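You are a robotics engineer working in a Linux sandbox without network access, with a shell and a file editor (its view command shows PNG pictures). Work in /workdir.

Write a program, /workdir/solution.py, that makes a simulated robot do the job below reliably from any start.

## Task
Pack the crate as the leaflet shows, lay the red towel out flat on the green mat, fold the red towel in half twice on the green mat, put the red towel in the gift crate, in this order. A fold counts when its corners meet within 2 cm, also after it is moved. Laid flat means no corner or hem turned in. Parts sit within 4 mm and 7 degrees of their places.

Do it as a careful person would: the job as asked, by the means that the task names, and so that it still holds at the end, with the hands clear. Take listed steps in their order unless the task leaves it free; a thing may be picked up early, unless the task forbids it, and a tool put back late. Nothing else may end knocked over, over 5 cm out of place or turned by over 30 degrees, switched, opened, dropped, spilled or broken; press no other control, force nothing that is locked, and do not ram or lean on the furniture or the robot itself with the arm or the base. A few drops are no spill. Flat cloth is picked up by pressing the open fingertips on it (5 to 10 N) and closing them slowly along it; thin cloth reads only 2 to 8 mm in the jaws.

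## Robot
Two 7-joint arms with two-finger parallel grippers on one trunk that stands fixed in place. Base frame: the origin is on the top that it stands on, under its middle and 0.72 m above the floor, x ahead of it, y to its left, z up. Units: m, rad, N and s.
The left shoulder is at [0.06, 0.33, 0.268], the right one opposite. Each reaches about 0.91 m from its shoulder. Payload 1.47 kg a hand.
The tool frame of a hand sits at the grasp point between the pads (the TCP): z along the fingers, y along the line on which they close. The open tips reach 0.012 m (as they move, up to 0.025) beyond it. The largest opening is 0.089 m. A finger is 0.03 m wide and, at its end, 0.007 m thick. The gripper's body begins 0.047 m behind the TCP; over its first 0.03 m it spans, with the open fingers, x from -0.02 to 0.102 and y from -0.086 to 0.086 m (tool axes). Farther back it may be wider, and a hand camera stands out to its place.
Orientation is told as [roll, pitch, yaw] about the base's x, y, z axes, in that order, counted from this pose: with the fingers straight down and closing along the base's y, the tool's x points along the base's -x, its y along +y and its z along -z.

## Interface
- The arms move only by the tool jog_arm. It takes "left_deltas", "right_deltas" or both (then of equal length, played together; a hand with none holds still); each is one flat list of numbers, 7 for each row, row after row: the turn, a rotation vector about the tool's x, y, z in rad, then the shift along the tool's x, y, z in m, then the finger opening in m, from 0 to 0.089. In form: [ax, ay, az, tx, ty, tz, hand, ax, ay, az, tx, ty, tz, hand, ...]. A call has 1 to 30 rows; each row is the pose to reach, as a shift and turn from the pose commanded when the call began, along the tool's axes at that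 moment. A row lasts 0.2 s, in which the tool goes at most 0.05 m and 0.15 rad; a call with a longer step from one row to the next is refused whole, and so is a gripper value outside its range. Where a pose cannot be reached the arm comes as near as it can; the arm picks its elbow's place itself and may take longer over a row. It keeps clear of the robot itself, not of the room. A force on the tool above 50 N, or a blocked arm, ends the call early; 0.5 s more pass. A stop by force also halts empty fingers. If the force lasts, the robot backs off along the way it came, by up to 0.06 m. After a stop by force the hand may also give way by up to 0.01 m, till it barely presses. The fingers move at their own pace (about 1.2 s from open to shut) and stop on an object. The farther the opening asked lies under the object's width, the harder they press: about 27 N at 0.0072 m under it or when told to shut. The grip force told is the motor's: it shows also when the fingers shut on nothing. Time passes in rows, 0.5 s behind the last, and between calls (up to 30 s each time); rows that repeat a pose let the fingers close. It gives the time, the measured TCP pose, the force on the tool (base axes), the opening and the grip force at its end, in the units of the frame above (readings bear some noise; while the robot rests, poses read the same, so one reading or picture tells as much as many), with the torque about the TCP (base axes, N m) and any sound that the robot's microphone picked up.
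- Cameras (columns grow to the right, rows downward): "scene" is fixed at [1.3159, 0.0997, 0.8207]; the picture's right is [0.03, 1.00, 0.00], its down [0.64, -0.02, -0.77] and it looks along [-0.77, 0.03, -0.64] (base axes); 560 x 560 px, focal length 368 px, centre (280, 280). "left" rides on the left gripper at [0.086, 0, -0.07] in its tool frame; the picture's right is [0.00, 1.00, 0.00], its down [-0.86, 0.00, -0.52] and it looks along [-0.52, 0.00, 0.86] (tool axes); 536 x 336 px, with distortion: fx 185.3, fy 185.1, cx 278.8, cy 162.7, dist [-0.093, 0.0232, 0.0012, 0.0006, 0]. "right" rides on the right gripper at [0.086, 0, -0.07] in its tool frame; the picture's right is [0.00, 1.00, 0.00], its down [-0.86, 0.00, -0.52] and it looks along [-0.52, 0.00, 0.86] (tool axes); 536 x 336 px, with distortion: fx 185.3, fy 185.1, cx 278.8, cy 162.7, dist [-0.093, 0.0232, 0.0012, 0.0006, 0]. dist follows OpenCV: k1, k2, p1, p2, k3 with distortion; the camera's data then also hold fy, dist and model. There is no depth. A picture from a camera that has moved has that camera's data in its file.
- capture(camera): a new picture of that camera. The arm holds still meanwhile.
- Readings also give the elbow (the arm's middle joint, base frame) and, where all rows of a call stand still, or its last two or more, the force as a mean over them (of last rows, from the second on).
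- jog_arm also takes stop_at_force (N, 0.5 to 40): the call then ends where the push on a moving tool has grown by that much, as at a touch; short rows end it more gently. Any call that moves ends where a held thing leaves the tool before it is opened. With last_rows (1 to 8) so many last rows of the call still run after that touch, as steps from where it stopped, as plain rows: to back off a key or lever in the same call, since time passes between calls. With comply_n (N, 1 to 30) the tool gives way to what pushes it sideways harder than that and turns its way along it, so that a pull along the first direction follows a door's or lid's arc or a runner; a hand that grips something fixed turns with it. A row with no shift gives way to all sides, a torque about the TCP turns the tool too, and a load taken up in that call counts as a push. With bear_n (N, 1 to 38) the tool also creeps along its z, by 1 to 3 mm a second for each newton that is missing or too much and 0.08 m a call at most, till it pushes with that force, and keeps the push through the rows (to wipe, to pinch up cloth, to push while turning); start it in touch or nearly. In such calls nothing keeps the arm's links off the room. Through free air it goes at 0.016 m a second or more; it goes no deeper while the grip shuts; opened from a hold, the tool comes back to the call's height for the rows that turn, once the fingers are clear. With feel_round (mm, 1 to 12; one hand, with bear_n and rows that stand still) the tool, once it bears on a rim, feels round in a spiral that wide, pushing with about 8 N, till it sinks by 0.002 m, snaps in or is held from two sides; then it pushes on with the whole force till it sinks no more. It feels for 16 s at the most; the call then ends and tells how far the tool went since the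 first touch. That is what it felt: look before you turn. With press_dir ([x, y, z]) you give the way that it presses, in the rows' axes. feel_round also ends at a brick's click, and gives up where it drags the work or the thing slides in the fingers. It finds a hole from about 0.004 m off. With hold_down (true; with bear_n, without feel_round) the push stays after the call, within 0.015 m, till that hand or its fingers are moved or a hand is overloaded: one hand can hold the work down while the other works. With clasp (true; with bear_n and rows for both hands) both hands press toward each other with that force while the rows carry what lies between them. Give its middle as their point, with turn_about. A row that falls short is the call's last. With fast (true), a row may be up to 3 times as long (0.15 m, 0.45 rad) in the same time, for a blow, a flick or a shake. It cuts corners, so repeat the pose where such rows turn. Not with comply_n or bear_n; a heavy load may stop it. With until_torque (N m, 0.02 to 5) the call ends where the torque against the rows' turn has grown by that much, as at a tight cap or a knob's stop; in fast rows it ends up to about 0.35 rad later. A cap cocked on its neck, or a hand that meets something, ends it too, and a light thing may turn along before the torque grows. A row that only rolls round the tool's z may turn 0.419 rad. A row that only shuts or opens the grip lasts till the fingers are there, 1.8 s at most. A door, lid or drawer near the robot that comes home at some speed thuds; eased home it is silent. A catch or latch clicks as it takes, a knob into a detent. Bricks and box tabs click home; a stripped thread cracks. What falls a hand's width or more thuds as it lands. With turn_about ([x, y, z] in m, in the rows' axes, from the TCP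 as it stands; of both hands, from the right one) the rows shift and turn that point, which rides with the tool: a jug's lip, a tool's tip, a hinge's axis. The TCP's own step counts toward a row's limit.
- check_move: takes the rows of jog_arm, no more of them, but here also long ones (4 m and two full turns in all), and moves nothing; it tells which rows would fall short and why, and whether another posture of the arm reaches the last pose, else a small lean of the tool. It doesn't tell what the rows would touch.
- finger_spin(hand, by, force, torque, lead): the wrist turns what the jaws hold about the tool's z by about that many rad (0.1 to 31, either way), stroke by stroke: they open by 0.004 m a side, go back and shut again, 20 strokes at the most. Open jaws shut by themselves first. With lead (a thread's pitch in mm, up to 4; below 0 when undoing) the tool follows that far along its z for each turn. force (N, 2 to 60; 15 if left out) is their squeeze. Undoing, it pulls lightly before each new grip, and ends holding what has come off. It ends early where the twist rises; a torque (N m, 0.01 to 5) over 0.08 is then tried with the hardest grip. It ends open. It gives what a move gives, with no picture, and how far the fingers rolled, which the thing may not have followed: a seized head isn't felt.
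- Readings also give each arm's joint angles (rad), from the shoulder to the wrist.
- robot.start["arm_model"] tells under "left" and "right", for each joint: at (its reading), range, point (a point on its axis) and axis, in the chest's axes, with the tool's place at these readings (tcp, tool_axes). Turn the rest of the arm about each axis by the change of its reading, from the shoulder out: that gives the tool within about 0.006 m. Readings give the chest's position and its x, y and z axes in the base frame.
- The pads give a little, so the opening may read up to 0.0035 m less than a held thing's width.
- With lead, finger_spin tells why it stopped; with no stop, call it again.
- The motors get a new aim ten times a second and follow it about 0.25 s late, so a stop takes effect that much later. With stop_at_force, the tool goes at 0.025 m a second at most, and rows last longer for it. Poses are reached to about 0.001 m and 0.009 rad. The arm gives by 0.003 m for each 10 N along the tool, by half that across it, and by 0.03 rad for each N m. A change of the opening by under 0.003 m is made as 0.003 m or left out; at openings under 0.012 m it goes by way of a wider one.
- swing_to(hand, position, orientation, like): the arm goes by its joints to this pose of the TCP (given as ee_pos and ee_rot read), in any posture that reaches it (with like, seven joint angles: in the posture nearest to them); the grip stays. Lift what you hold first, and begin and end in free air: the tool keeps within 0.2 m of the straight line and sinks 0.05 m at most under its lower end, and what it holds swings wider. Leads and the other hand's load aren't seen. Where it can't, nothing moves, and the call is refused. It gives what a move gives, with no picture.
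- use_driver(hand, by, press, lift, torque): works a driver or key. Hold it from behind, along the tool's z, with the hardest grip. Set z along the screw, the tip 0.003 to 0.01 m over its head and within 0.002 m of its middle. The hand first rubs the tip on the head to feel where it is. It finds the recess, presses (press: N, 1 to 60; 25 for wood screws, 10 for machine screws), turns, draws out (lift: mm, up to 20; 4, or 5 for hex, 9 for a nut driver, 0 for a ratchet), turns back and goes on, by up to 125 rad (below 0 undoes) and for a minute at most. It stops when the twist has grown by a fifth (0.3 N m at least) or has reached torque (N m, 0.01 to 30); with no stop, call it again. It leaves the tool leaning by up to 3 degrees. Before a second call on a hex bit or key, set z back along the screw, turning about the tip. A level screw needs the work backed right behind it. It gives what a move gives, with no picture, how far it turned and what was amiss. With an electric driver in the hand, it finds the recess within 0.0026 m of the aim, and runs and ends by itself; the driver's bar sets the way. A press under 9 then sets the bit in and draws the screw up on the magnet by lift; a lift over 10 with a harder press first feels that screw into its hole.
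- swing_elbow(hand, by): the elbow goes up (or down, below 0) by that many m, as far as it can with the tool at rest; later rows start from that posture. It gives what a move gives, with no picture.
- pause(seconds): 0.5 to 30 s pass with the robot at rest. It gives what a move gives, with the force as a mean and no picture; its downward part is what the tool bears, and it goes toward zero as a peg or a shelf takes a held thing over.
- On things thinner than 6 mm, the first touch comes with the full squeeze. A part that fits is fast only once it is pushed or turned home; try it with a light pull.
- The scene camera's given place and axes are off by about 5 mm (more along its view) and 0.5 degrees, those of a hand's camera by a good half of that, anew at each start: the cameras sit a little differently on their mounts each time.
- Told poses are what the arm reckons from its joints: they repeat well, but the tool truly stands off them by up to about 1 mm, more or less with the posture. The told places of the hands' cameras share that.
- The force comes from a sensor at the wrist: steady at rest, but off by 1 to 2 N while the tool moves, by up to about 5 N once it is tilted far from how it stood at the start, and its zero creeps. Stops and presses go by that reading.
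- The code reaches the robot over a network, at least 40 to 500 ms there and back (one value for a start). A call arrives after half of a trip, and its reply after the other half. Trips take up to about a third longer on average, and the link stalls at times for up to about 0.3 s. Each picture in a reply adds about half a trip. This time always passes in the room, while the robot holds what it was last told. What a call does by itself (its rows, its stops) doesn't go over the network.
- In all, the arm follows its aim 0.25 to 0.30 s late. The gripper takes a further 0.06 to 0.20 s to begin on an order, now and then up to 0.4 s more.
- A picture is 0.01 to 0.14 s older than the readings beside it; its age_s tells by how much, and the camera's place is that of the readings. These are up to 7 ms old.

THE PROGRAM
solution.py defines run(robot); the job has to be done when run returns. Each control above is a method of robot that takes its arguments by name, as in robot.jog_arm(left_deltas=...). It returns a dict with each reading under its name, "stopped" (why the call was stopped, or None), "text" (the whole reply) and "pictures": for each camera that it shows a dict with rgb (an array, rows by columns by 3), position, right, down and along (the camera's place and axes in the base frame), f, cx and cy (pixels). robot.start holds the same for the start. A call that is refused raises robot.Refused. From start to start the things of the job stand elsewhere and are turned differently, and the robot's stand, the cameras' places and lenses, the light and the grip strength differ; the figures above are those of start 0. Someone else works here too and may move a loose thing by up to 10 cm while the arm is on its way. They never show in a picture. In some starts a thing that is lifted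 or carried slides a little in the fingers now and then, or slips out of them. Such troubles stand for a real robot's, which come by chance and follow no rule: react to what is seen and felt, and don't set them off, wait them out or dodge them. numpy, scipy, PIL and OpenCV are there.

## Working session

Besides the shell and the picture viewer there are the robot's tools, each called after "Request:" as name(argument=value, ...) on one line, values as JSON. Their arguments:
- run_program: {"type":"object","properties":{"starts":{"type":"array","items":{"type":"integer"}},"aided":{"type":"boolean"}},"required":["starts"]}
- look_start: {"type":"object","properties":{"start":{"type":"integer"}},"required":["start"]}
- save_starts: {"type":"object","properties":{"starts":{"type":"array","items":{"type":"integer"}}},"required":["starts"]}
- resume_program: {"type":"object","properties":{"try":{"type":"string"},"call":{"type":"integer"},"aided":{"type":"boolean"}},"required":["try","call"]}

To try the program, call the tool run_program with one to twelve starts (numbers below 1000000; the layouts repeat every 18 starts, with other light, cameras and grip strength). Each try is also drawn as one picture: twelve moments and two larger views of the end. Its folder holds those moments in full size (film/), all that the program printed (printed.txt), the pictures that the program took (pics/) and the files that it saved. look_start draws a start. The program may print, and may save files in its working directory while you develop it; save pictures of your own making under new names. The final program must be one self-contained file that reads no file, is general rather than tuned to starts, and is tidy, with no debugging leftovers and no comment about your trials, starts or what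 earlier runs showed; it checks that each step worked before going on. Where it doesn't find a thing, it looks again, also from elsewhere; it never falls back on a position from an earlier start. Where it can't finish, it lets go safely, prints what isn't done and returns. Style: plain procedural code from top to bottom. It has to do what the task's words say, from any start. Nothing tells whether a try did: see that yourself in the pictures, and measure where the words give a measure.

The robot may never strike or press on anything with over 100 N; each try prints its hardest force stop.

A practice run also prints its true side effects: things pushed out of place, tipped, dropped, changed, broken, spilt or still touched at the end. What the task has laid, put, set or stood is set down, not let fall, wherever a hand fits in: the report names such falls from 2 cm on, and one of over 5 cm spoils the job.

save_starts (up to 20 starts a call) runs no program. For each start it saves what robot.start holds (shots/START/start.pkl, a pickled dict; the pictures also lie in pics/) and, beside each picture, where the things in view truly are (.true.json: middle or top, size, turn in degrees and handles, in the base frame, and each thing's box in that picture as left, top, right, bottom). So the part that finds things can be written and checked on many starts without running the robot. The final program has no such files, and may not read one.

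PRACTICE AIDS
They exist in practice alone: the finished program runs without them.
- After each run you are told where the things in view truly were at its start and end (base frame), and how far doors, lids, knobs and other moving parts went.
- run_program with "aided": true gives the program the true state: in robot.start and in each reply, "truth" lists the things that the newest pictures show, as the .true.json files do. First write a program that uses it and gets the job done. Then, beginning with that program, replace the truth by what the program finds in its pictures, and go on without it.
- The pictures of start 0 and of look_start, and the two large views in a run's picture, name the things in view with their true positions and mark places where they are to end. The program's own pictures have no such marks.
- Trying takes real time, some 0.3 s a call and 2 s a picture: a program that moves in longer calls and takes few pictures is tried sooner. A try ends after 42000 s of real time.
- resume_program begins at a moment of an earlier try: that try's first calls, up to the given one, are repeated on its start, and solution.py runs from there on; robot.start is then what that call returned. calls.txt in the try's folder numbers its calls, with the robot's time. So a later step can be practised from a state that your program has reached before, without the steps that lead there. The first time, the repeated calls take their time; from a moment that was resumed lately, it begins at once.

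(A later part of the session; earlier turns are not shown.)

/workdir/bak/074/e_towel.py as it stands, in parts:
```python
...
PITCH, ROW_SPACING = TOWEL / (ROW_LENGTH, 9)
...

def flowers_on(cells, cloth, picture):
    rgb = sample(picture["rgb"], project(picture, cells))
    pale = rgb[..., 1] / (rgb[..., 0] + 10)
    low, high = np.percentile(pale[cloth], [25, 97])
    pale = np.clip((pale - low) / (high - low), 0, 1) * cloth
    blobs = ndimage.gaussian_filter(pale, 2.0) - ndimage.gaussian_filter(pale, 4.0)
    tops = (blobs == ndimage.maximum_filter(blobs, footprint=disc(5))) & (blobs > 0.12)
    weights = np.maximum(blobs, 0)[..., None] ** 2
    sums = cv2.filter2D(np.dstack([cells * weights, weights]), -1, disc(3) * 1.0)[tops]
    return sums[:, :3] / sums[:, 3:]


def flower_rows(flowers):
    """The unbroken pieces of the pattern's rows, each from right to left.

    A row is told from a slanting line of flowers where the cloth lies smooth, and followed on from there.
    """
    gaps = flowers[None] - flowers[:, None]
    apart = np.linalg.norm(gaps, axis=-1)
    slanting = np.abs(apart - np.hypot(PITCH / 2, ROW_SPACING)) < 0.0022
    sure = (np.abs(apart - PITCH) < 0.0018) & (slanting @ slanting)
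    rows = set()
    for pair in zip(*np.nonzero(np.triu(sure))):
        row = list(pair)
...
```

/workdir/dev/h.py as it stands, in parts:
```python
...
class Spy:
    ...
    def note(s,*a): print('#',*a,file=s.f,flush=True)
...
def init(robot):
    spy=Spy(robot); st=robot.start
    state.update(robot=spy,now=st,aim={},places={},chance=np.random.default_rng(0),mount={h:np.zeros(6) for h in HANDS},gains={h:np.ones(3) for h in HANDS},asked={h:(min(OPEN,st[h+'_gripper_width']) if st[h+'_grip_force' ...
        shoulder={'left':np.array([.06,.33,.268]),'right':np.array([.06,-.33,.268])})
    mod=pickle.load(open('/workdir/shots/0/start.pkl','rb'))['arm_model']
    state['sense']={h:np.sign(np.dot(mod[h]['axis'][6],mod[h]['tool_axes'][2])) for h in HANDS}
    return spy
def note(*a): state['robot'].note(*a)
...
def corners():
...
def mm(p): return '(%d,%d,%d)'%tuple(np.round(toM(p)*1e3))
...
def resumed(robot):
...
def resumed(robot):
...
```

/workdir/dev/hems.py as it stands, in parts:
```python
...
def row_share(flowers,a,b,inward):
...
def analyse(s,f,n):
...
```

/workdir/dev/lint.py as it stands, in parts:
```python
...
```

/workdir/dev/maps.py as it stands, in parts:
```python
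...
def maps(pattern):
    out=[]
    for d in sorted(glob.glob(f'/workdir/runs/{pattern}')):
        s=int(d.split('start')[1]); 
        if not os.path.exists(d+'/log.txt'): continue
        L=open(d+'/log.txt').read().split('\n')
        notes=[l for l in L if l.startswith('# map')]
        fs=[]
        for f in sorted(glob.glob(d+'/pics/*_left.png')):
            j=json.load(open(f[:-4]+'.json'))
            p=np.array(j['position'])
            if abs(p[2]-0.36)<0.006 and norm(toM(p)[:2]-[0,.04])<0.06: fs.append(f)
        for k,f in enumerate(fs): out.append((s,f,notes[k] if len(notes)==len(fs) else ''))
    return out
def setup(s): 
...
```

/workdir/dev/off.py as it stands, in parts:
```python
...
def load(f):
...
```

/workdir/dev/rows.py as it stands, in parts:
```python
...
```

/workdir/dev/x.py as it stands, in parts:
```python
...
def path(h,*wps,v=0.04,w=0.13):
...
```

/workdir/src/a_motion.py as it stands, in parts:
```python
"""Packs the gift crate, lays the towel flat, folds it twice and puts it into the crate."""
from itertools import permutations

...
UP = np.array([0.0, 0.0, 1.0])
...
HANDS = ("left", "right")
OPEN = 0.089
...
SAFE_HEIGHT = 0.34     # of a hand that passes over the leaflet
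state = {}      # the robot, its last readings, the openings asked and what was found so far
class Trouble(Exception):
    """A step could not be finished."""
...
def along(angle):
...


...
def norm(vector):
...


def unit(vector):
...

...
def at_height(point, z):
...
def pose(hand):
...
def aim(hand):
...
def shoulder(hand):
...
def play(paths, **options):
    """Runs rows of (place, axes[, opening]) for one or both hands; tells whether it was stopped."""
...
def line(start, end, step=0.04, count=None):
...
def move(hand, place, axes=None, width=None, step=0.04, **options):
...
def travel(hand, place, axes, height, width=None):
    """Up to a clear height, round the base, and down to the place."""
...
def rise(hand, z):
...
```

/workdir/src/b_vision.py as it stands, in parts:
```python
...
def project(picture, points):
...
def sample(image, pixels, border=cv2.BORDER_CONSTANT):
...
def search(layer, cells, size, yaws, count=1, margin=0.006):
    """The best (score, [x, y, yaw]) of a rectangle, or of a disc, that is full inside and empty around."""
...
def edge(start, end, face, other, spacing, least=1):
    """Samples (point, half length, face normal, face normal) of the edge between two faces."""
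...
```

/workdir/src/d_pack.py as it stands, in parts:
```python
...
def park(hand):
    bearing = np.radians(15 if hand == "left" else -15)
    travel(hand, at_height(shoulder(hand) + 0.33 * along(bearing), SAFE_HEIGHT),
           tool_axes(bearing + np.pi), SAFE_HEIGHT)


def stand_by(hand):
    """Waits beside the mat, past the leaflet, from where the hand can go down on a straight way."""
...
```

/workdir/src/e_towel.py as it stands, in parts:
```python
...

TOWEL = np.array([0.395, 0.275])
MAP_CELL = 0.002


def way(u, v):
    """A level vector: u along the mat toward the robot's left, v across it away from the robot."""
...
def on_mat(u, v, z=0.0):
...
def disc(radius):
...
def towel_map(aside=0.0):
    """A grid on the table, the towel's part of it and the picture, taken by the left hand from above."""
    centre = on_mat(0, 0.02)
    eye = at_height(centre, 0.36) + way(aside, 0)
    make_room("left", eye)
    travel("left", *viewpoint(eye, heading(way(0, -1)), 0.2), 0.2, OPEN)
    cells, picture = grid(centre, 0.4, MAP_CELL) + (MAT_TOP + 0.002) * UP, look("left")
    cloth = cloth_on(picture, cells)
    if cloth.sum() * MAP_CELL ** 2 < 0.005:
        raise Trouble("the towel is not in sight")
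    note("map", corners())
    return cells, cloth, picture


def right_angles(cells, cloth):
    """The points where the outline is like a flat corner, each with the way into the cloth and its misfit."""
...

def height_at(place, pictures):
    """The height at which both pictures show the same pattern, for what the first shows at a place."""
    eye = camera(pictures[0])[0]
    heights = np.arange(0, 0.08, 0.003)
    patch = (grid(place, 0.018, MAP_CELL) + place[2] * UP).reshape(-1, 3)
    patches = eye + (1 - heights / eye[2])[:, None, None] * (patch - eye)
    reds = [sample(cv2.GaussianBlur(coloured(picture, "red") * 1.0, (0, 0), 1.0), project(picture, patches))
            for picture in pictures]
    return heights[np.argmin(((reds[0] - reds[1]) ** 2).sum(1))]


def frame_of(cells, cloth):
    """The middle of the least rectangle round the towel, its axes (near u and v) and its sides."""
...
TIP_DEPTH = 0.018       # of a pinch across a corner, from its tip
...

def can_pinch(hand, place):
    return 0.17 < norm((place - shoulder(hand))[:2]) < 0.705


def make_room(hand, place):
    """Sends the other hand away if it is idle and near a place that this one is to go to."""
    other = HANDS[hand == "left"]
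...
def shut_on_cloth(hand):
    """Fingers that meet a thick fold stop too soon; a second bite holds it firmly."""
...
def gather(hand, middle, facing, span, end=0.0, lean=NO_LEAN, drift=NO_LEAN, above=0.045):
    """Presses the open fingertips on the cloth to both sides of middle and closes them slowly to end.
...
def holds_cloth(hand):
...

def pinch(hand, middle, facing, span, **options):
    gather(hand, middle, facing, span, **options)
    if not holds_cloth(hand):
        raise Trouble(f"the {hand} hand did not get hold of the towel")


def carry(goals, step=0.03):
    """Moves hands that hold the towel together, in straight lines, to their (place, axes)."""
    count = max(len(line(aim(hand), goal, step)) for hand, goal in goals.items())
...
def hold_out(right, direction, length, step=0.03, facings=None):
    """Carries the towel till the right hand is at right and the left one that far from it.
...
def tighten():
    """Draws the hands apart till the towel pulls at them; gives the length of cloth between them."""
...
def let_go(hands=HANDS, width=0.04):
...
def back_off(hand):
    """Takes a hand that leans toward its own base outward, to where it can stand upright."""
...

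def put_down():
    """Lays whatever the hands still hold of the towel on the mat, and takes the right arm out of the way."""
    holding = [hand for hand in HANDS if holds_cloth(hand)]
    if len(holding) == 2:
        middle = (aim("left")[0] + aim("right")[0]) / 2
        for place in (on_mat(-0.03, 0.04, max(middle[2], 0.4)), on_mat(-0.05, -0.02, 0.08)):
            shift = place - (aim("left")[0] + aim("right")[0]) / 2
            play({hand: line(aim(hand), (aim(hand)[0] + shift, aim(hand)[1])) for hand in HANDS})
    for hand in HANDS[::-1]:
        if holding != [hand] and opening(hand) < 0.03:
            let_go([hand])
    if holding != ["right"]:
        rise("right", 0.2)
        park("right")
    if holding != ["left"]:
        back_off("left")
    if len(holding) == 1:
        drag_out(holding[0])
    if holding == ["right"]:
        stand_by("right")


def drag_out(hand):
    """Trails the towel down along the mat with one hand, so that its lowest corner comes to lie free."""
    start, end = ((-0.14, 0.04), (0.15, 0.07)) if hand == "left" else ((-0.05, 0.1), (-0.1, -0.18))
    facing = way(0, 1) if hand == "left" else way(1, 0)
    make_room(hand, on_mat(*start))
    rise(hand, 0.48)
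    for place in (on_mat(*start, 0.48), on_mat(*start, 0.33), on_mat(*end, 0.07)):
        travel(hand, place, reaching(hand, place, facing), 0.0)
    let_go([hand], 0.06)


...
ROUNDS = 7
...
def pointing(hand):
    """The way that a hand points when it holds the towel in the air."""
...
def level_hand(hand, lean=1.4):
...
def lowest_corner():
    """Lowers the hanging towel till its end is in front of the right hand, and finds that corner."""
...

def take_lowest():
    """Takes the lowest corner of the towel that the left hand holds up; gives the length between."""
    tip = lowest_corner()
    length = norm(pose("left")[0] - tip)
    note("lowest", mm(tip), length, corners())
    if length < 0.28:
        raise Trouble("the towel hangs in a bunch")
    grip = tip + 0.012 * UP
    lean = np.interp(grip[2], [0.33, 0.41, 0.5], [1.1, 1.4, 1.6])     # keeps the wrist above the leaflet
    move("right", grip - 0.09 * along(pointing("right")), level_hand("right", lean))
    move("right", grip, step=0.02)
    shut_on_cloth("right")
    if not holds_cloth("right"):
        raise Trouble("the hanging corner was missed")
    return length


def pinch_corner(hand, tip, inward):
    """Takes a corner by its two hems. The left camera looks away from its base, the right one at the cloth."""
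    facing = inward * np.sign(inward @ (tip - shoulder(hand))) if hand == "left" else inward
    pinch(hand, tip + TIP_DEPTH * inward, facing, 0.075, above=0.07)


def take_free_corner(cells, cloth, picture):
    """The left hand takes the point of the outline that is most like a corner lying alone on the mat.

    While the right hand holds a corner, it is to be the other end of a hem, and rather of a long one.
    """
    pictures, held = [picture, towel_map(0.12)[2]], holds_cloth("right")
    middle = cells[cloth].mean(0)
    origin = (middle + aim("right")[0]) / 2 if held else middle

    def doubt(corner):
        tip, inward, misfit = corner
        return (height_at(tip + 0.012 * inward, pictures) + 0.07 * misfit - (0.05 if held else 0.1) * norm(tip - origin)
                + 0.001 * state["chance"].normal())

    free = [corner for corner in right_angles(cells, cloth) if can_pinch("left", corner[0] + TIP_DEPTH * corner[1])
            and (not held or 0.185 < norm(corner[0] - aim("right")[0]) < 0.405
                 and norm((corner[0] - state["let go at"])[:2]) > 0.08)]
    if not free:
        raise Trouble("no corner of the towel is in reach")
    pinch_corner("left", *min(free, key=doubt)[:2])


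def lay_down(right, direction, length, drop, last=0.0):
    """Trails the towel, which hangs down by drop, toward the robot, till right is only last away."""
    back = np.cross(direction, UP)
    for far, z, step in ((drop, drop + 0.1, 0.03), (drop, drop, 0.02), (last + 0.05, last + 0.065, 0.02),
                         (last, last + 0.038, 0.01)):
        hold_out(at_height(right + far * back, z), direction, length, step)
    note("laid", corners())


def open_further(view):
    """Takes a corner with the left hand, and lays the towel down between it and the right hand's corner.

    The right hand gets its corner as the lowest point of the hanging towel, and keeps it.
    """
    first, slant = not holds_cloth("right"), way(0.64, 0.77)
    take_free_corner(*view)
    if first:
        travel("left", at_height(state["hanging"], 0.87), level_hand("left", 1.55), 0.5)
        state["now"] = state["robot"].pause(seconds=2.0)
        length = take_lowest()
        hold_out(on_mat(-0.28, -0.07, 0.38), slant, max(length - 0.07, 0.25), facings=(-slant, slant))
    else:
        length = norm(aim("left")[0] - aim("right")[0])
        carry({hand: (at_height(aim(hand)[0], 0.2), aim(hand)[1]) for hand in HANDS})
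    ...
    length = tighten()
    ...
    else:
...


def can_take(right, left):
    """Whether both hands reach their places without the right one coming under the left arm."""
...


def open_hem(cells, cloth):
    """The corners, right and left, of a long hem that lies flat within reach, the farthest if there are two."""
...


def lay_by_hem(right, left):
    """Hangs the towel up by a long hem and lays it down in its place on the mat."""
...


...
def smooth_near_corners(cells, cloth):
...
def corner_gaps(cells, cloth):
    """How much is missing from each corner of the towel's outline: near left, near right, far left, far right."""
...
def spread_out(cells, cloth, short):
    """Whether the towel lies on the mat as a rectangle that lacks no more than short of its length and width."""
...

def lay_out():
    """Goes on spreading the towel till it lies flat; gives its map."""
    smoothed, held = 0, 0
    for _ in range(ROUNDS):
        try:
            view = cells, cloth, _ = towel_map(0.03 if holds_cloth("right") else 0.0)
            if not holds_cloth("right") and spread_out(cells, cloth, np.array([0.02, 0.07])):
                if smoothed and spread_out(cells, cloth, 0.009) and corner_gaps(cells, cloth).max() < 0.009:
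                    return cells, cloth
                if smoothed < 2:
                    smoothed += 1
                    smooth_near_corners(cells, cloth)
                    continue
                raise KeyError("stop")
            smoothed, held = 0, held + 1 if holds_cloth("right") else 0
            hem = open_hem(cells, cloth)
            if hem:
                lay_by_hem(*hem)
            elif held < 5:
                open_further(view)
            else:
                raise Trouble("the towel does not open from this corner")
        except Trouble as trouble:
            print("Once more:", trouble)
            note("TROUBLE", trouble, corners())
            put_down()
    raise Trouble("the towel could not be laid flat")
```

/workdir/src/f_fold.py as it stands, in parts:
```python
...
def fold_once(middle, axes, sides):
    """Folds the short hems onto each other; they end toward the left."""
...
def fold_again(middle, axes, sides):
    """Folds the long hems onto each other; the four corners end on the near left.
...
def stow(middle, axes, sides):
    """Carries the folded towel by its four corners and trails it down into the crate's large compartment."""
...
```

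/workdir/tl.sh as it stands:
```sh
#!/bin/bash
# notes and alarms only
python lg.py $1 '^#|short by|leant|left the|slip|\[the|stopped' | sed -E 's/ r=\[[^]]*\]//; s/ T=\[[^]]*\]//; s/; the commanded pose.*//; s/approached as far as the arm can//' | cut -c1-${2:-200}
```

View /workdir/viz/a.png

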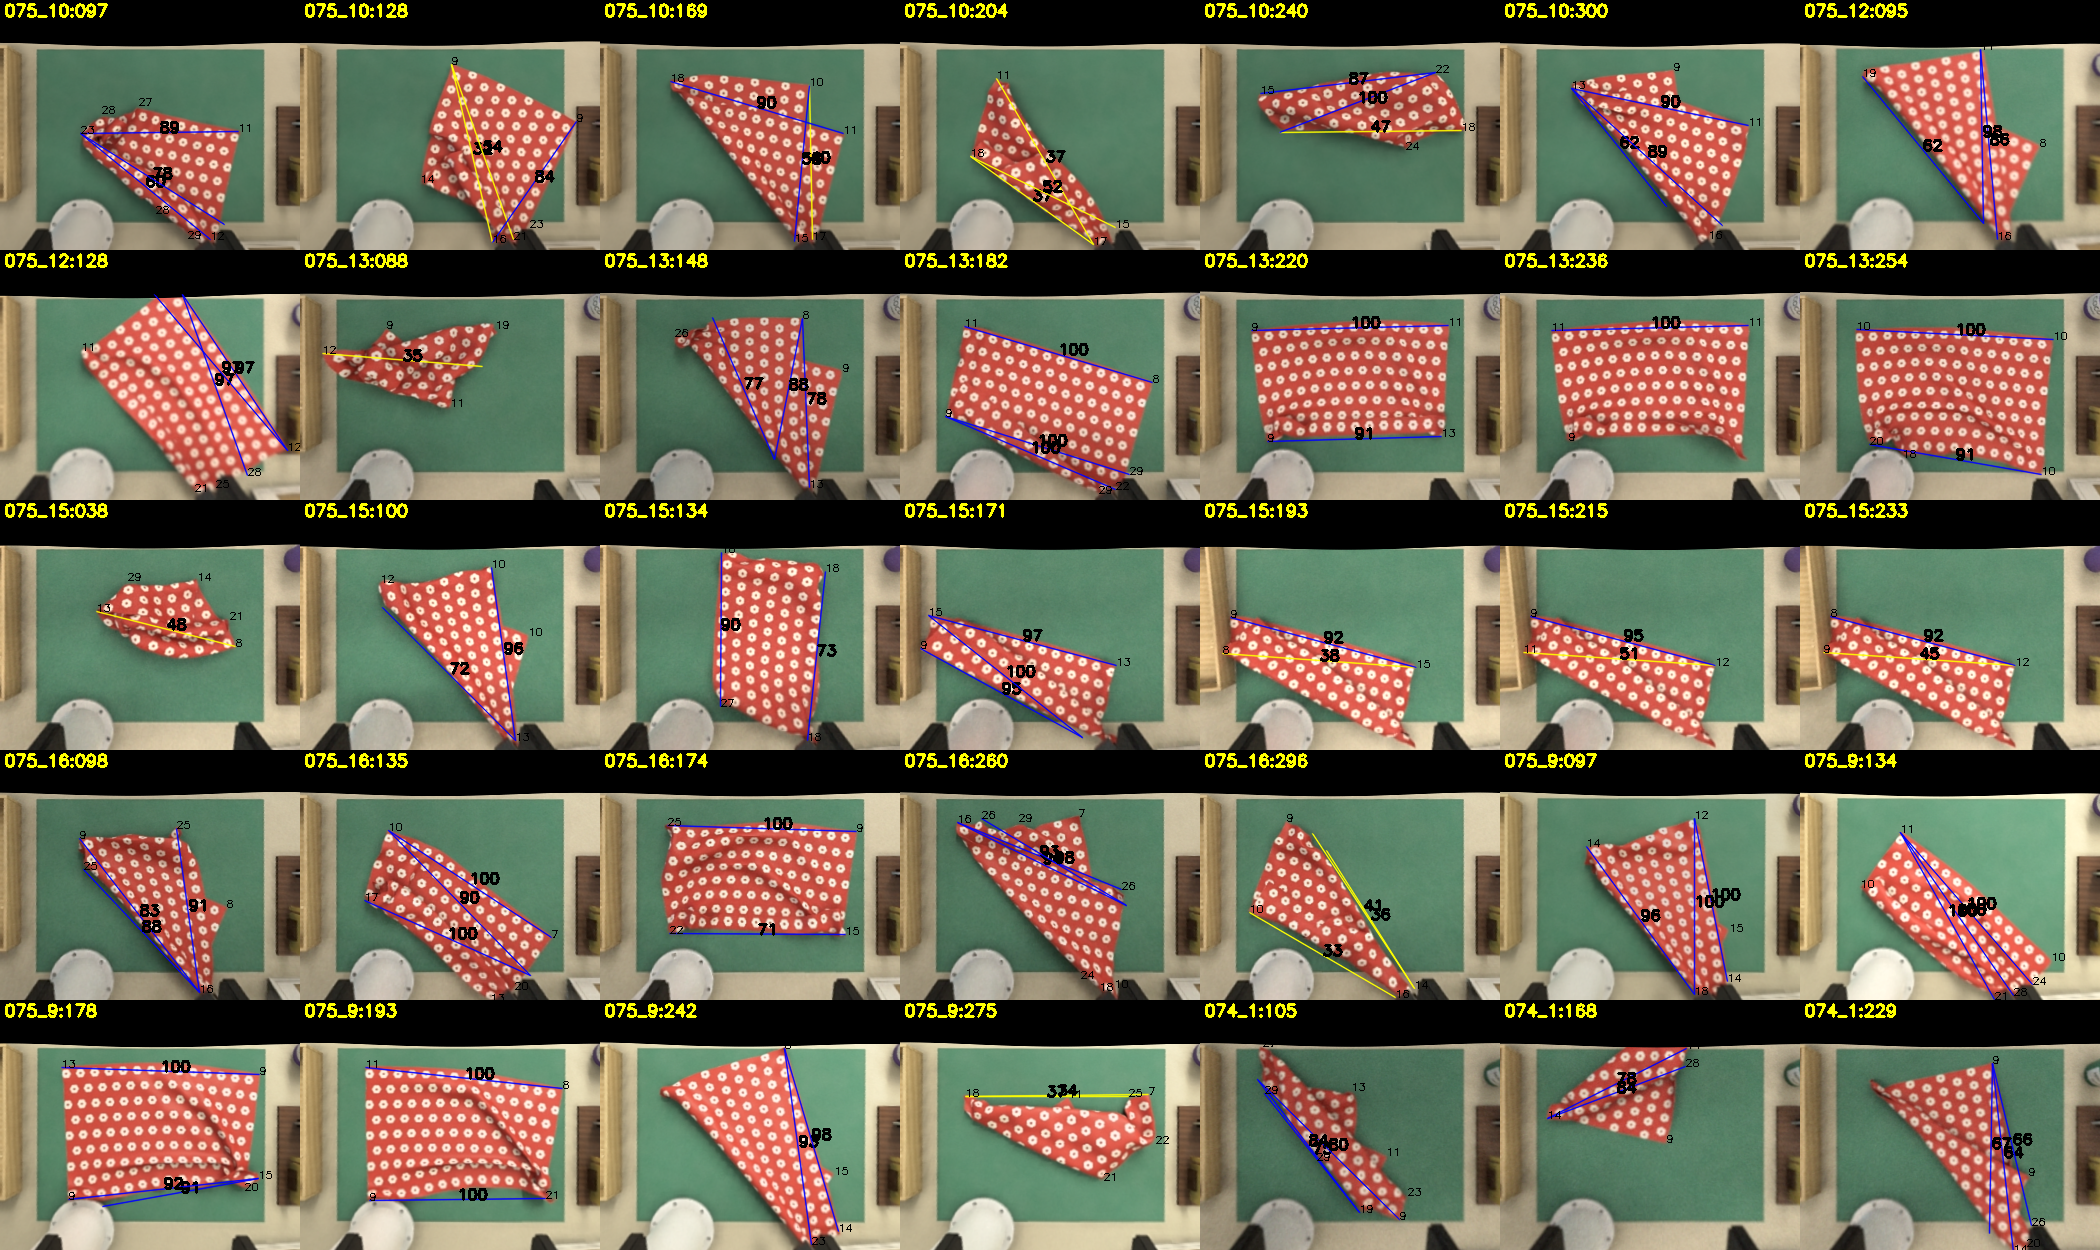

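```bash
cd /workdir/dev; python - <<'EOF'
s=open('maps.py').read()
s=s.replace("""norm(toM(p)[:2]-[0,.04])<0.06: fs.append(f)
        for k,f in enumerate(fs): out.append((s,f,notes[k] if len(notes)==len(fs) else ''))""","""abs(toM(p)[1]-.03)<0.03 and abs(toM(p)[0])<0.14: fs.append((f,abs(toM(p)[0])<0.06))
        for k,(f,ok) in enumerate(fs):
            if ok: out.append((s,f,notes[k] if len(notes)==len(fs) else ''))""")
open('maps.py','w').write(s)
EOF
cat > hems2.py <<'EOF'
from hems import *
D=[]
for s,f,n in [x for p in '075*,074*,073*,071*,070*,069*'.split(',') for x in maps(p)]:
    if not n: continue
    pic,fl,ends,out=analyse(s,f,n); T=np.array([M(*(np.array(c,float)/1e3)) for c in re.findall(r'\((-?\d+),(-?\d+),(-?\d+)\)',n)])
    D.append((s,f,n,fl,ends,T))
pickle.dump(D,open('hems.pkl','wb')); print(len(D))
EOF
python hems2.py
```

```text
78
```

```bash
cd /workdir/dev; for d in ../runs/07[0-5]* ../runs/069*; do echo -n "$(basename $d):$(grep -c '^# map' $d/log.txt) "; done; echo; cat > hems3.py <<'EOF'
from hems import *
D=pickle.load(open('hems.pkl','rb'))
def pick(fl,ends):
    out=[]
    for i,a in enumerate(ends):
        for b in ends[:i]:
            d=norm(a[0]-b[0])
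            if not 0.29<d<0.41: continue
            hem=unit(b[0]-a[0])
            if min(a[1]@hem,-b[1]@hem)<0.3: continue
            sh=row_share(fl,a[0],b[0],a[1]+b[1])
            doubt=0.7*(1-sh)+a[2]+b[2]+max(0,0.375-d)*1.5-0.8*((a[0]+b[0])/2-on_mat(0,0))@way(-0.5,0.87)
            if sh>0.65: out.append((doubt,sh,d,a,b))
    return sorted(out,key=lambda o:o[0])
for s,f,n,fl,ends,T in D:
    setup(s); o=pick(fl,ends)
    if not o: continue
    doubt,sh,d,a,b=o[0]
    da,db=(np.linalg.norm((T-e[0])[:,:2],axis=1) for e in (a,b))
    k=min(max(da[x],db[y]) for x,y in((0,1),(1,0),(2,3),(3,2)))
    print(f"{f.split('/')[3][:3]}_{s}:{os.path.basename(f)[:3]} {doubt:.2f} sh{sh:.2f} d{d:.3f} m{a[2]:.2f},{b[2]:.2f} k{k*1e3:.0f}"+(' BAD' if k>0.04 else ''),end=' | ')
EOF
python hems3.py
```

```text
070_start1:9 070_start2:2 070_start3:1 070_start4:15 071_start1:20 071_start2:18 071_start3:11 071_start4:3 071_start6:14 071_start8:17 072_start1:6 073_start1:7 073_start2:4 074_start1:11 074_start3:9 074_start4:7 074_start5:7 074_start6:9 074_start8:9 075_start10:13 075_start12:6 075_start13:10 075_start15:11 075_start16:13 075_start9:11 069_start1:12 069_start2:12 069_start4:12 069_start5:6 
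075_10:097 0.51 sh0.89 d0.315 m0.12,0.24 k97 BAD | 075_10:128 0.49 sh0.84 d0.295 m0.09,0.17 k63 BAD | 075_10:169 0.34 sh0.91 d0.361 m0.12,0.18 k3 | 075_10:240 0.43 sh0.87 d0.353 m0.22,0.15 k53 BAD | 075_10:300 0.29 sh0.91 d0.360 m0.12,0.13 k54 BAD | 075_12:095 0.35 sh0.87 d0.381 m0.11,0.16 k33 | 075_12:128 0.36 sh0.97 d0.409 m0.29,0.12 k44 BAD | 075_13:148 0.41 sh0.78 d0.338 m0.09,0.14 k29 | 075_13:182 0.15 sh1.00 d0.393 m0.09,0.11 k1 | 075_13:220 0.12 sh1.00 d0.395 m0.11,0.09 k1 | 075_13:236 0.14 sh1.00 d0.395 m0.11,0.11 k1 | 075_13:254 0.13 sh1.00 d0.395 m0.10,0.10 k2 | 075_15:100 0.28 sh0.97 d0.348 m0.10,0.13 k29 | 075_15:134 0.64 sh0.91 d0.308 m0.18,0.27 k56 BAD | 075_15:171 0.34 sh0.97 d0.388 m0.13,0.16 k20 | 075_15:193 0.33 sh0.93 d0.385 m0.15,0.10 k21 | 075_15:215 0.28 sh0.96 d0.382 m0.13,0.10 k19 | 075_15:233 0.30 sh0.93 d0.382 m0.13,0.09 k19 | 075_16:098 0.43 sh0.83 d0.391 m0.10,0.16 k180 BAD | 075_16:135 0.16 sh1.00 d0.390 m0.08,0.10 k4 | 075_16:174 0.26 sh1.00 d0.378 m0.10,0.25 k5 | 075_16:260 0.47 sh0.94 d0.353 m0.27,0.16 k10 | 074_1:105 0.59 sh0.81 d0.398 m0.09,0.32 k126 BAD | 074_1:168 0.49 sh0.78 d0.312 m0.14,0.14 k60 BAD | 074_1:229 0.69 sh0.67 d0.341 m0.10,0.32 k69 BAD | 074_1:280 0.25 sh0.95 d0.356 m0.08,0.15 k3 | 074_1:324 0.32 sh0.91 d0.369 m0.15,0.15 k43 BAD | 074_3:204 0.42 sh0.91 d0.312 m0.12,0.16 k46 BAD | 074_3:240 0.28 sh0.87 d0.313 m0.07,0.13 k46 BAD | 074_3:267 0.29 sh0.94 d0.352 m0.11,0.16 k148 BAD | 074_4:097 0.19 sh1.00 d0.374 m0.10,0.10 k3 | 074_4:145 0.06 sh1.00 d0.399 m0.08,0.10 k3 | 074_4:162 0.04 sh1.00 d0.399 m0.07,0.08 k3 | 074_4:179 0.07 sh1.00 d0.399 m0.08,0.10 k3 | 074_4:198 0.23 sh0.92 d0.360 m0.12,0.13 k2 | 074_5:093 0.23 sh1.00 d0.370 m0.14,0.11 k10 | 074_5:139 0.09 sh1.00 d0.397 m0.09,0.11 k5 | 074_5:155 0.07 sh1.00 d0.396 m0.09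,0.09 k6 | 074_5:172 0.08 sh1.00 d0.396 m0.10,0.10 k6 | 074_5:193 0.11 sh1.00 d0.381 m0.10,0.10 k24 | 074_6:094 0.48 sh0.76 d0.310 m0.10,0.13 k17 | 074_6:145 0.46 sh0.73 d0.392 m0.13,0.15 k192 BAD | 074_6:193 0.41 sh0.85 d0.374 m0.10,0.28 k32 | 074_6:235 0.30 sh1.00 d0.375 m0.11,0.22 k5 | 074_6:276 0.19 sh1.00 d0.401 m0.11,0.16 k44 BAD | 074_8:097 0.30 sh0.94 d0.353 m0.13,0.09 k6 | 074_8:146 0.36 sh0.89 d0.366 m0.10,0.19 k35 | 074_8:212 0.32 sh0.78 d0.364 m0.07,0.14 k35 | 073_1:094 0.29 sh0.90 d0.352 m0.09,0.13 k32 | 073_1:117 0.37 sh0.87 d0.376 m0.09,0.20 k13 | 073_1:168 0.61 sh0.72 d0.372 m0.12,0.28 k17 | 073_2:095 0.25 sh0.99 d0.373 m0.13,0.12 k55 BAD | 073_2:142 0.11 sh1.00 d0.397 m0.08,0.11 k4 | 
```

```bash
cd /workdir; python - <<'EOF'
import re
p='src/e_towel.py'; s=open(p).read()
def sub(name,new):
    global s
    m=re.search(r'^def %s\(.*?(?=^def |^# -----|\Z)'%name,s,re.S|re.M); assert m,name
    s=s[:m.start()]+(new.strip('\n')+'\n\n\n' if new else '')+s[m.end():]
s=s.replace("TOWEL = np.array([0.395, 0.275])\n","TOWEL = np.array([0.395, 0.275])\nPITCH = 0.028           # of the flowers in a row; the rows run along the long hems\n")
s=s.replace('def height_at(','''def flowers_on(cells, cloth, picture):
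    rgb = sample(picture["rgb"], project(picture, cells))
    pale = rgb[..., 1] / (rgb[..., 0] + 10)
    low, high = np.percentile(pale[cloth], [25, 97])
    pale = np.clip((pale - low) / (high - low), 0, 1) * cloth
    blobs = ndimage.gaussian_filter(pale, 2.0) - ndimage.gaussian_filter(pale, 4.0)
    tops = (blobs == ndimage.maximum_filter(blobs, footprint=disc(5))) & (blobs > 0.12)
    weights = np.maximum(blobs, 0)[..., None] ** 2
    sums = cv2.filter2D(np.dstack([cells * weights, weights]), -1, disc(3) * 1.0)[tops]
    return sums[:, :3] / sums[:, 3:]


def row_share(flowers, start, end, across):
    """The share of a line beside which a row of flowers lies open to view, as along an uncovered long hem."""
    spots = (flowers - start) @ np.c_[unit(end - start), across]
    spots = spots[(spots[:, 1] > -0.02) & (spots[:, 1] < 0.055)]
    gaps = spots[None] - spots[:, None]
    linked = (np.abs(np.linalg.norm(gaps, axis=-1) - PITCH) < 0.0025) & (gaps[..., 0] > 0.86 * PITCH)
    beyond = np.arange(0.02, norm(end - start) - 0.02, 0.005)[:, None] - spots[linked.any(1), 0]
    return ((beyond > 0) & (beyond < PITCH)).any(1).mean()


def height_at(''')
sub('can_pinch','''
def can_pinch(hand, place):
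    """Whether a place is in reach, and clear of the crate, the leaflet and the table's edge."""
    u, v = (place - on_mat(0, 0)) @ np.c_[way(1, 0), way(0, 1)]
    return 0.17 < norm((place - shoulder(hand))[:2]) < 0.72 and -0.25 < u < 0.205 and -0.19 < v < 0.185
''')
sub('pinch','''
def pinch(hand, middle, facing, span, **options):
    for wider in (0.0, 0.012):
        gather(hand, middle, facing, min(span + wider, OPEN), **options)
        if holds_cloth(hand):
            return
    raise Trouble(f"the {hand} hand did not get hold of the towel")
''')
sub('put_down','''
def put_down():
    """Lays whatever the hands still hold of the towel on the mat, and takes the right arm out of the way."""
    lifted = [hand for hand in HANDS if holds_cloth(hand) and aim(hand)[0][2] > 0.09]
    if len(lifted) == 2:
        middle = (aim("left")[0] + aim("right")[0]) / 2
        for place in (on_mat(-0.03, 0.04, max(middle[2], 0.4)), on_mat(-0.05, -0.02, 0.06)):
            shift = place - (aim("left")[0] + aim("right")[0]) / 2
            play({hand: line(aim(hand), (aim(hand)[0] + shift, aim(hand)[1])) for hand in HANDS})
    for hand in HANDS[::-1]:
        if lifted != [hand] and state["asked"][hand] < 0.03:
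            let_go([hand])
    if lifted != ["right"]:
        clear_away("right")
    if lifted != ["left"]:
        back_off("left")
    if len(lifted) == 1:
        drag_out(lifted[0])
    if lifted == ["right"]:
        clear_away("right")
''')
sub('make_room','''
def clear_away(hand):
    back_off(hand)
    if hand == "right" and aim(hand)[0][2] < SAFE_HEIGHT - 0.01:
        stand_by(hand)
    else:
        park(hand)


def make_room(hand, place):
    """Sends the other hand away if it is idle and near a place that this one is to go to."""
    other = HANDS[hand == "left"]
    if not holds_cloth(other) and norm((aim(other)[0] - place)[:2]) < 0.27:
        clear_away(other)
''')
s=s.replace('''    make_room(hand, on_mat(*start))
    rise(hand, 0.48)''','''    park(HANDS[hand == "left"])
    rise(hand, 0.48)''')
s=s.replace("on_mat(*end, 0.07)):","on_mat(*end, 0.05)):").replace("(-0.1, -0.18))","(-0.1, -0.15))")
sub('take_lowest','''
def take_lowest():
    """Takes the lowest corner of the towel that the left hand holds up; gives the length between."""
    for _ in range(3):
        state["now"] = state["robot"].pause(seconds=2.0)
        tip = lowest_corner()
        length = norm(pose("left")[0] - tip)
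        note("lowest", mm(tip), length, corners())
        if length < 0.28:
            raise Trouble("the towel hangs in a bunch")
        grip = tip + 0.012 * UP
        lean = np.interp(grip[2], [0.33, 0.41, 0.5], [1.1, 1.4, 1.6])     # keeps the wrist above the leaflet
        before = grip - 0.09 * along(pointing("right"))
        move("right", before, level_hand("right", lean))
        move("right", grip, step=0.02)
        shut_on_cloth("right")
        if holds_cloth("right"):
            return length
        move("right", before, width=OPEN)
    raise Trouble("the hanging corner was missed")
''')
sub('take_free_corner','''
def times_tried(place):
    return sum(norm((place - tried)[:2]) < 0.015 for tried in state["tried"])


def take_free_corner(cells, cloth, picture):
    """The left hand takes the point of the outline that is most like a corner lying alone on the mat."""
    pictures, middle = [picture, towel_map(0.12)[2]], cells[cloth].mean(0)

    def doubt(corner):
        tip, inward, misfit = corner
        return (height_at(tip + 0.012 * inward, pictures) + 0.07 * misfit - 0.1 * norm(tip - middle)
                + 0.01 * times_tried(tip))

    free = [corner for corner in right_angles(cells, cloth) if can_pinch("left", corner[0] + TIP_DEPTH * corner[1])]
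    if not free:
        nearest = min(cells[cv2.erode(cloth.astype(np.uint8), disc(5)) > 0], key=lambda cell: norm(cell - on_mat(0, 0.05)))
        free = [(nearest, unit(middle - on_mat(0, 0.05)), 1.0)]
    tip, inward, _ = min(free, key=doubt)
    state["tried"].append(tip)
    pinch_corner("left", tip, inward)
''')
s=s.replace("(last, last + 0.038, 0.01)):","(last, 0.038, 0.012)):")
sub('open_further','''
def lay_by_diagonal(view):
    """Hangs the towel up by a corner, takes the lowest one too, and lays it down doubled between them.

    The right hand keeps its corner.
    """
    slant = way(0.64, 0.77)
    take_free_corner(*view)
    travel("left", at_height(state["hanging"], 0.87), level_hand("left", 1.55), 0.5)
    length = take_lowest()
    hold_out(on_mat(-0.28, -0.07, 0.38), slant, max(length - 0.07, 0.25), facings=(-slant, slant))
    lay_down(on_mat(-0.125, -0.22), slant, tighten() - 0.01, 0.22)
    let_go(["left"], 0.05)
    back_off("left")
''')
sub('can_take','''
def arms_clear(right, left):
    """Whether the right hand gets to its place without coming under the left arm."""
    arm = at_height(left - shoulder("left"), 0)
    out = at_height(right - shoulder("left"), 0)
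    return norm(out - np.clip(out @ arm / (arm @ arm), 0, 1) * arm) > 0.15 and np.cross(out, arm)[2] > 0
''')
sub('open_hem','''
def open_hem(cells, cloth, picture):
    """The ends, right and left, of the best long hem that no other layer covers, and the way across it."""
    flowers, corners_seen = flowers_on(cells, cloth, picture), right_angles(cells, cloth)
    ends = {hand: [end for end in corners_seen if can_pinch(hand, end[0] + TIP_DEPTH * end[1])
                   and times_tried(end[0]) < 2] for hand in HANDS}
    if holds_cloth("right"):
        held = at_height(aim("right")[0], cells[0, 0, 2])
        ends["right"] = [end for end in ends["right"] if norm(end[0] - held) > 0.1] + [(held, way(0.3, 0.95), None)]
    best, least = None, 0.5
    for right, left in product(ends["right"], ends["left"]):
        length, hem = norm(left[0] - right[0]), unit(left[0] - right[0])
        if 0.29 < length < 0.41 and min(right[1] @ hem, -left[1] @ hem) > 0.3 and arms_clear(right[0], left[0]):
            across = np.cross(UP, hem) * np.sign(np.cross(hem, right[1] + left[1])[2])
            share = row_share(flowers, right[0], left[0], across)
            far = ((right[0] + left[0]) / 2 - on_mat(0, 0)) @ way(-0.5, 0.87)
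            doubt = 0.7 * (1 - share) + left[2] + (right[2] or 0.13) + 1.5 * max(0, 0.375 - length) - 0.8 * far
            note("pair", mm(right[0]), mm(left[0]), round(share, 2), round(doubt, 2)) if share > 0.5 else 0
            if share > 0.65 and doubt < least:
                best, least = (right, left, across), doubt
    return best
''')
sub('lay_by_hem','''
def lay_by_hem(right, left, across):
    """Hangs the towel up by a long hem and lays it down, which leaves the other long hem flat and free.

    Taken by such a flat hem, it is laid in its place on the mat; else askew, where both hands reach.
    """
    length, hem = norm(left[0] - right[0]), unit(left[0] - right[0])
    flat = length > TOWEL[0] - 0.016 and max(left[2], right[2] or 1.0) < 0.15 and abs(left[1] @ right[1]) < 0.4
    note("hem", mm(right[0]), mm(left[0]), flat)
    state["tried"] += [left[0]]
    if holds_cloth("right") and right[2]:
        let_go(["right"])
    for hand, (tip, inward, misfit), side in (("left", left, -1), ("right", right, 1)):
        if flat:
            pinch(hand, tip + 0.017 * side * hem + 0.014 * across, side * hem, 0.04)
        elif misfit:
            pinch_corner(hand, tip, inward)
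    carry({hand: (at_height(aim(hand)[0], 0.2), aim(hand)[1]) for hand in HANDS})
    state["tried"] = []
    if flat:
        hold_out(on_mat(-0.19, -0.02, 0.36), way(0.93, 0.37), length - 0.05)
        length = tighten()
        lay_down(on_mat(-0.012 - length / 2, -0.075), way(1, 0.02), length, 0.258)
    else:
        hold_out(on_mat(-0.2, -0.06, 0.43), way(0.75, 0.66), length - 0.05)
        lay_down(on_mat(-0.1, -0.215), way(0.93, 0.37), tighten(), 0.255, 0.09)
    let_go(width=0.05)
    back_off("left")
    stand_by("right")
''')
sub('lay_out','''
def lay_out():
    """Goes on spreading the towel till it lies flat; gives its map."""
    smoothed, troubled = 0, False
    for _ in range(ROUNDS):
        try:
            if troubled:
                put_down()
            troubled, held = False, holds_cloth("right")
            view = cells, cloth, _ = towel_map(0.03 if held else 0.0)
            if not held and spread_out(cells, cloth, np.array([0.02, 0.04])):
                if smoothed and spread_out(cells, cloth, 0.012) and corner_gaps(cells, cloth).max() < 0.009:
                    return cells, cloth
                if smoothed < 2:
                    smoothed += 1
                    smooth_near_corners(cells, cloth)
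                    continue
            smoothed, hem = 0, open_hem(*view)
            if hem:
                lay_by_hem(*hem)
            elif held:
                put_down()
            else:
                lay_by_diagonal(view)
        except Trouble as trouble:
            print("Once more:", trouble)
            note("TROUBLE", trouble, corners())
            troubled = True
    raise Trouble("the towel could not be laid flat")
''')
open(p,'w').write(s.rstrip('\n')+'\n')
p='src/a_motion.py'; s=open(p).read(); s=s.replace("import permutations","import product"); open(p,'w').write(s)
p='src/d_pack.py'; s=open(p).read(); s=s.replace('np.radians(15 if hand == "left" else -15)','np.radians(75 if hand == "left" else -15)'); open(p,'w').write(s)
p='dev/h.py'; s=open(p).read(); s=s.replace("places={},chance","places={},tried=[],chance"); open(p,'w').write(s)
EOF
python dev/lint.py; cat tt.sh
cat > solution.py <<'EOF'
import sys; sys.path.insert(0,'/workdir')
from dev.h import *
@guarded
def run(robot):
    r=resumed(robot)
    f=frame_of(*lay_out()); note('FLAT',corners())
    stow(*fold_again(*fold_once(*f)))
EOF
grep -n "" runs/075_start13/calls.txt | sed -n 148,156p | cut -c1-150
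```

```text
undefined {'corners', 'spread', 'thing', 'mm', 'note'}
unused {'take_tin', 'lay_out', 'spot_crate', 'survey', 'measure_crate', 'board_yaws', 'stow', 'measure_boards', 'take_board', 'spot_tin', 'fold_again', 'fold_once', 'put_board', 'put_tin'}
long [815, 883, 1296, 1490]
#!/bin/bash
# towel notes only
./tl.sh $1 400 | grep -v "the force on\|# crate\|# mat" | uniq | sed -E 's/^# //; s/^(lowest \S+ [0-9.]{5})[0-9]* /\1 /; s/^([0-9]+) jog_a (t=\S+).* ([lr]) n=.*held thing left.*/\1 \2 \3 left-the-tool/' | cut -c1-${2:-150}
148:148 275.2 s jog_arm
149:149 276.5 s swing_elbow
150:150 276.6 s capture
151:151 278.7 s jog_arm
152:152 280.0 s jog_arm
153:153 282.4 s jog_arm
154:154 284.5 s jog_arm
155:155 287.1 s jog_arm
156:156 291.3 s jog_arm
```

Request:
resume_program(try="075_start13", call=152, aided=true)

```text
start 13: the program ran to its end; ended at 668 s after 196 calls; force stops 0; side effects: gc towel is still touched; picture: runs/078_start13/film.png
truly, at the start (base frame, m): long divider middle [0.544, 0.056, 0.031], turned -135.0 degrees; short divider middle [0.47, 0.067, 0.031], turned -135.0 degrees; short divider middle [0.428, 0.11, 0.031], turned -135.0 degrees; greeting board middle [0.527, 0.166, 0.049], turned 135.0 degrees; tea tin middle [0.661, 0.059, 0.035], turned -73.0 degrees; candle tin middle [0.694, 0.203, 0.031], turned -126.0 degrees; cocoa tin middle [0.61, 0.27, 0.033], turned -108.0 degrees; red towel middle [0.269, 0.386, 0.025], its own corners [[0.279, 0.375, 0.004], [0.181, 0.463, 0.009], [0.311, 0.311, 0.047], [0.346, 0.314, 0.004]], 20% lying open; green mat top [0.29, 0.368, 0.003], turned 135.0 degrees; gift crate leaflet middle [0.409, -0.148, 0.133], turned 136.0 degrees
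truly, at the end (base frame, m): long divider middle [0.544, 0.056, 0.031], turned -135.0 degrees; short divider middle [0.47, 0.067, 0.031], turned -135.0 degrees; short divider middle [0.428, 0.11, 0.031], turned -135.0 degrees; greeting board middle [0.527, 0.166, 0.049], turned 135.0 degrees; tea tin middle [0.661, 0.059, 0.035], turned -73.0 degrees; candle tin middle [0.694, 0.203, 0.031], turned -126.0 degrees; cocoa tin middle [0.61, 0.27, 0.033], turned -108.0 degrees; red towel middle [0.265, 0.336, 0.009], its own corners [[0.221, 0.094, 0.042], [0.356, 0.433, 0.004], [0.283, 0.508, 0.012], [0.413, 0.241, 0.02]], 52% lying open; green mat top [0.29, 0.368, 0.003], turned 135.0 degrees; gift crate top [0.064, 0.686, 0.005], turned 135.0 degrees; gift crate middle [0.032, 0.654, 0.021], turned 135.0 degrees; blue t-shirt middle [0.058, -0.149, 0.035], its own corners (two of the hem, then the upper outer ends) [[0.03, -0.185, 0.003], [0.064, -0.161, 0.001], [0.142, -0.167, 0.001], [-0.028, -0.091, 0.001]], the middle of its top edge [0.086, -0.101, 0.007], 21% lying open; gift crate leaflet middle [0.409, -0.148, 0.133], turned 136.0 degrees
```

```bash
cd /workdir; ./tt.sh 078_start13 170; cat runs/078_start13/printed.txt | head; cd dev; python rows.py '078*' 0 6
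```

```text
map ((170,11,5) (-129,-225,20) (-204,7,1) (173,120,1),0.78,0.034)
spread (12,-47,0) [0.3829 0.2344] 0.934 [0.0025 0.0054 0.0074 0.0049]
pair (-201,10,2) (174,119,2) 1.0 0.18
hem (-201,10,2) (174,119,2) True
8 t=296.5 l left-the-tool
gathered left (161,100,2) 0.0024 27.9
gathered right (-181,1,2) 0.002 23.7
taut 0.36 ((155,100,92) (-203,21,101) (-196,-5,320) (156,120,331),0.11,0.352)
laid ((190,148,1) (-205,164,1) (-194,-65,2) (173,-74,9),0.83,0.036)
map ((190,146,1) (-205,164,1) (-203,-100,15) (162,-124,15),0.94,0.022)
spread (-13,28,0) [0.3795 0.2725] 0.983 [0.0008 0.004  0.0051 0.0088]
smoothed left (163,-104,0) ((190,146,1) (-205,164,1) (-203,-100,15) (162,-124,15),0.94,0.022)
smoothed right (-211,-99,0) ((190,146,1) (-206,159,1) (-202,-108,11) (162,-124,15),0.95,0.022)
map ((190,146,1) (-206,159,1) (-202,-108,11) (162,-124,15),0.95,0.022)
spread (-13,26,0) [0.3807 0.2712] 0.982 [0.0017 0.0062 0.0061 0.0091]
smoothed left (164,-104,0) ((190,146,1) (-206,159,1) (-202,-108,11) (162,-124,14),0.95,0.022)
smoothed right (-210,-104,0) ((190,146,1) (-206,159,1) (-202,-108,11) (162,-124,14),0.95,0.022)
map ((190,146,1) (-206,159,1) (-202,-108,11) (162,-124,14),0.95,0.022)
spread (-14,26,0) [0.3809 0.2713] 0.982 [0.0012 0.0036 0.0074 0.0076]
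map ((190,146,1) (-206,159,1) (-202,-108,11) (162,-124,14),0.95,0.022)
gathered left (174,136,2) 0.0027 27.7
lowest (-146,63,404) 0.463 ((-165,15,874) (-221,14,487) (-154,69,396) (-151,88,630),0.1,0.877)
taut 0.413 ((-23,243,367) (-182,27,221) (-288,-65,341) (-110,101,272),0.21,0.381)
laid ((120,76,22) (-167,-34,2) (-139,-218,12) (-17,61,1),0.37,0.034)
map ((101,155,43) (-167,-34,2) (-139,-218,12) (-17,61,1),0.37,0.046)
pair (-167,-33,2) (110,63,2) 0.92 0.59
pair (-167,-33,2) (127,97,2) 0.89 0.55
pair (-125,-219,2) (127,97,2) 0.62 0.78
map ((78,148,38) (-167,-34,3) (-72,-264,-2) (-17,61,1),0.47,0.041)
pair (-167,-33,2) (130,97,2) 0.89 0.49
pair (-167,-33,2) (102,145,2) 0.88 0.46
hem (-167,-33,2) (102,145,2) False
123 t=523.8 l left-the-tool
gathered left (99,128,2) 0.0036 28.2
gathered right (-150,-39,2) 0.002 12.6
taut 0.322 ((40,169,444) (-195,-54,415) (-171,-102,167) (37,76,228),0.15,0.447)
laid ((161,2,48) (-133,-129,23) (-163,-50,1) (84,23,7),0.47,0.054)
map ((142,-1,55) (-115,-144,46) (-163,-50,1) (83,24,1),0.48,0.058)
spread (-1,-33,0) [0.2948 0.1925] 0.914 [0.0189 0.0167 0.0251 0.0176]
pair (-122,-157,2) (164,-2,2) 0.93 0.59
pair (-122,-157,2) (130,35,2) 0.64 0.87
pair (-134,-125,2) (164,-2,2) 0.95 0.67
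pair (-134,-125,2) (130,35,2) 0.89 0.8
pair (-134,-125,2) (59,103,2) 0.63 0.97
pair (-167,-50,2) (164,-2,2) 0.81 0.54
pair (-167,-50,2) (130,35,2) 0.7 0.72
pair (-167,-50,2) (107,83,2) 0.77 0.6
map ((142,-1,55) (-115,-144,46) (-163,-50,1) (83,24,1),0.48,0.058)
gathered left (-149,-49,2) 0.0036 28.1
lowest (-128,-20,448) 0.421 ((-136,-24,427) (-178,30,681) (-158,17,874) (-180,-21,500),0.09,0.877)
taut 0.381 ((-299,-94,380) (-88,184,248) (-45,218,370) (-195,45,180),0.16,0.401)
laid ((-145,-243,39) (-1,94,3) (98,52,25) (-177,-3,18),0.45,0.054)
FAILED Trouble(the towel could not be laid flat) [(run,6),(lay_out,1462)]
7
```

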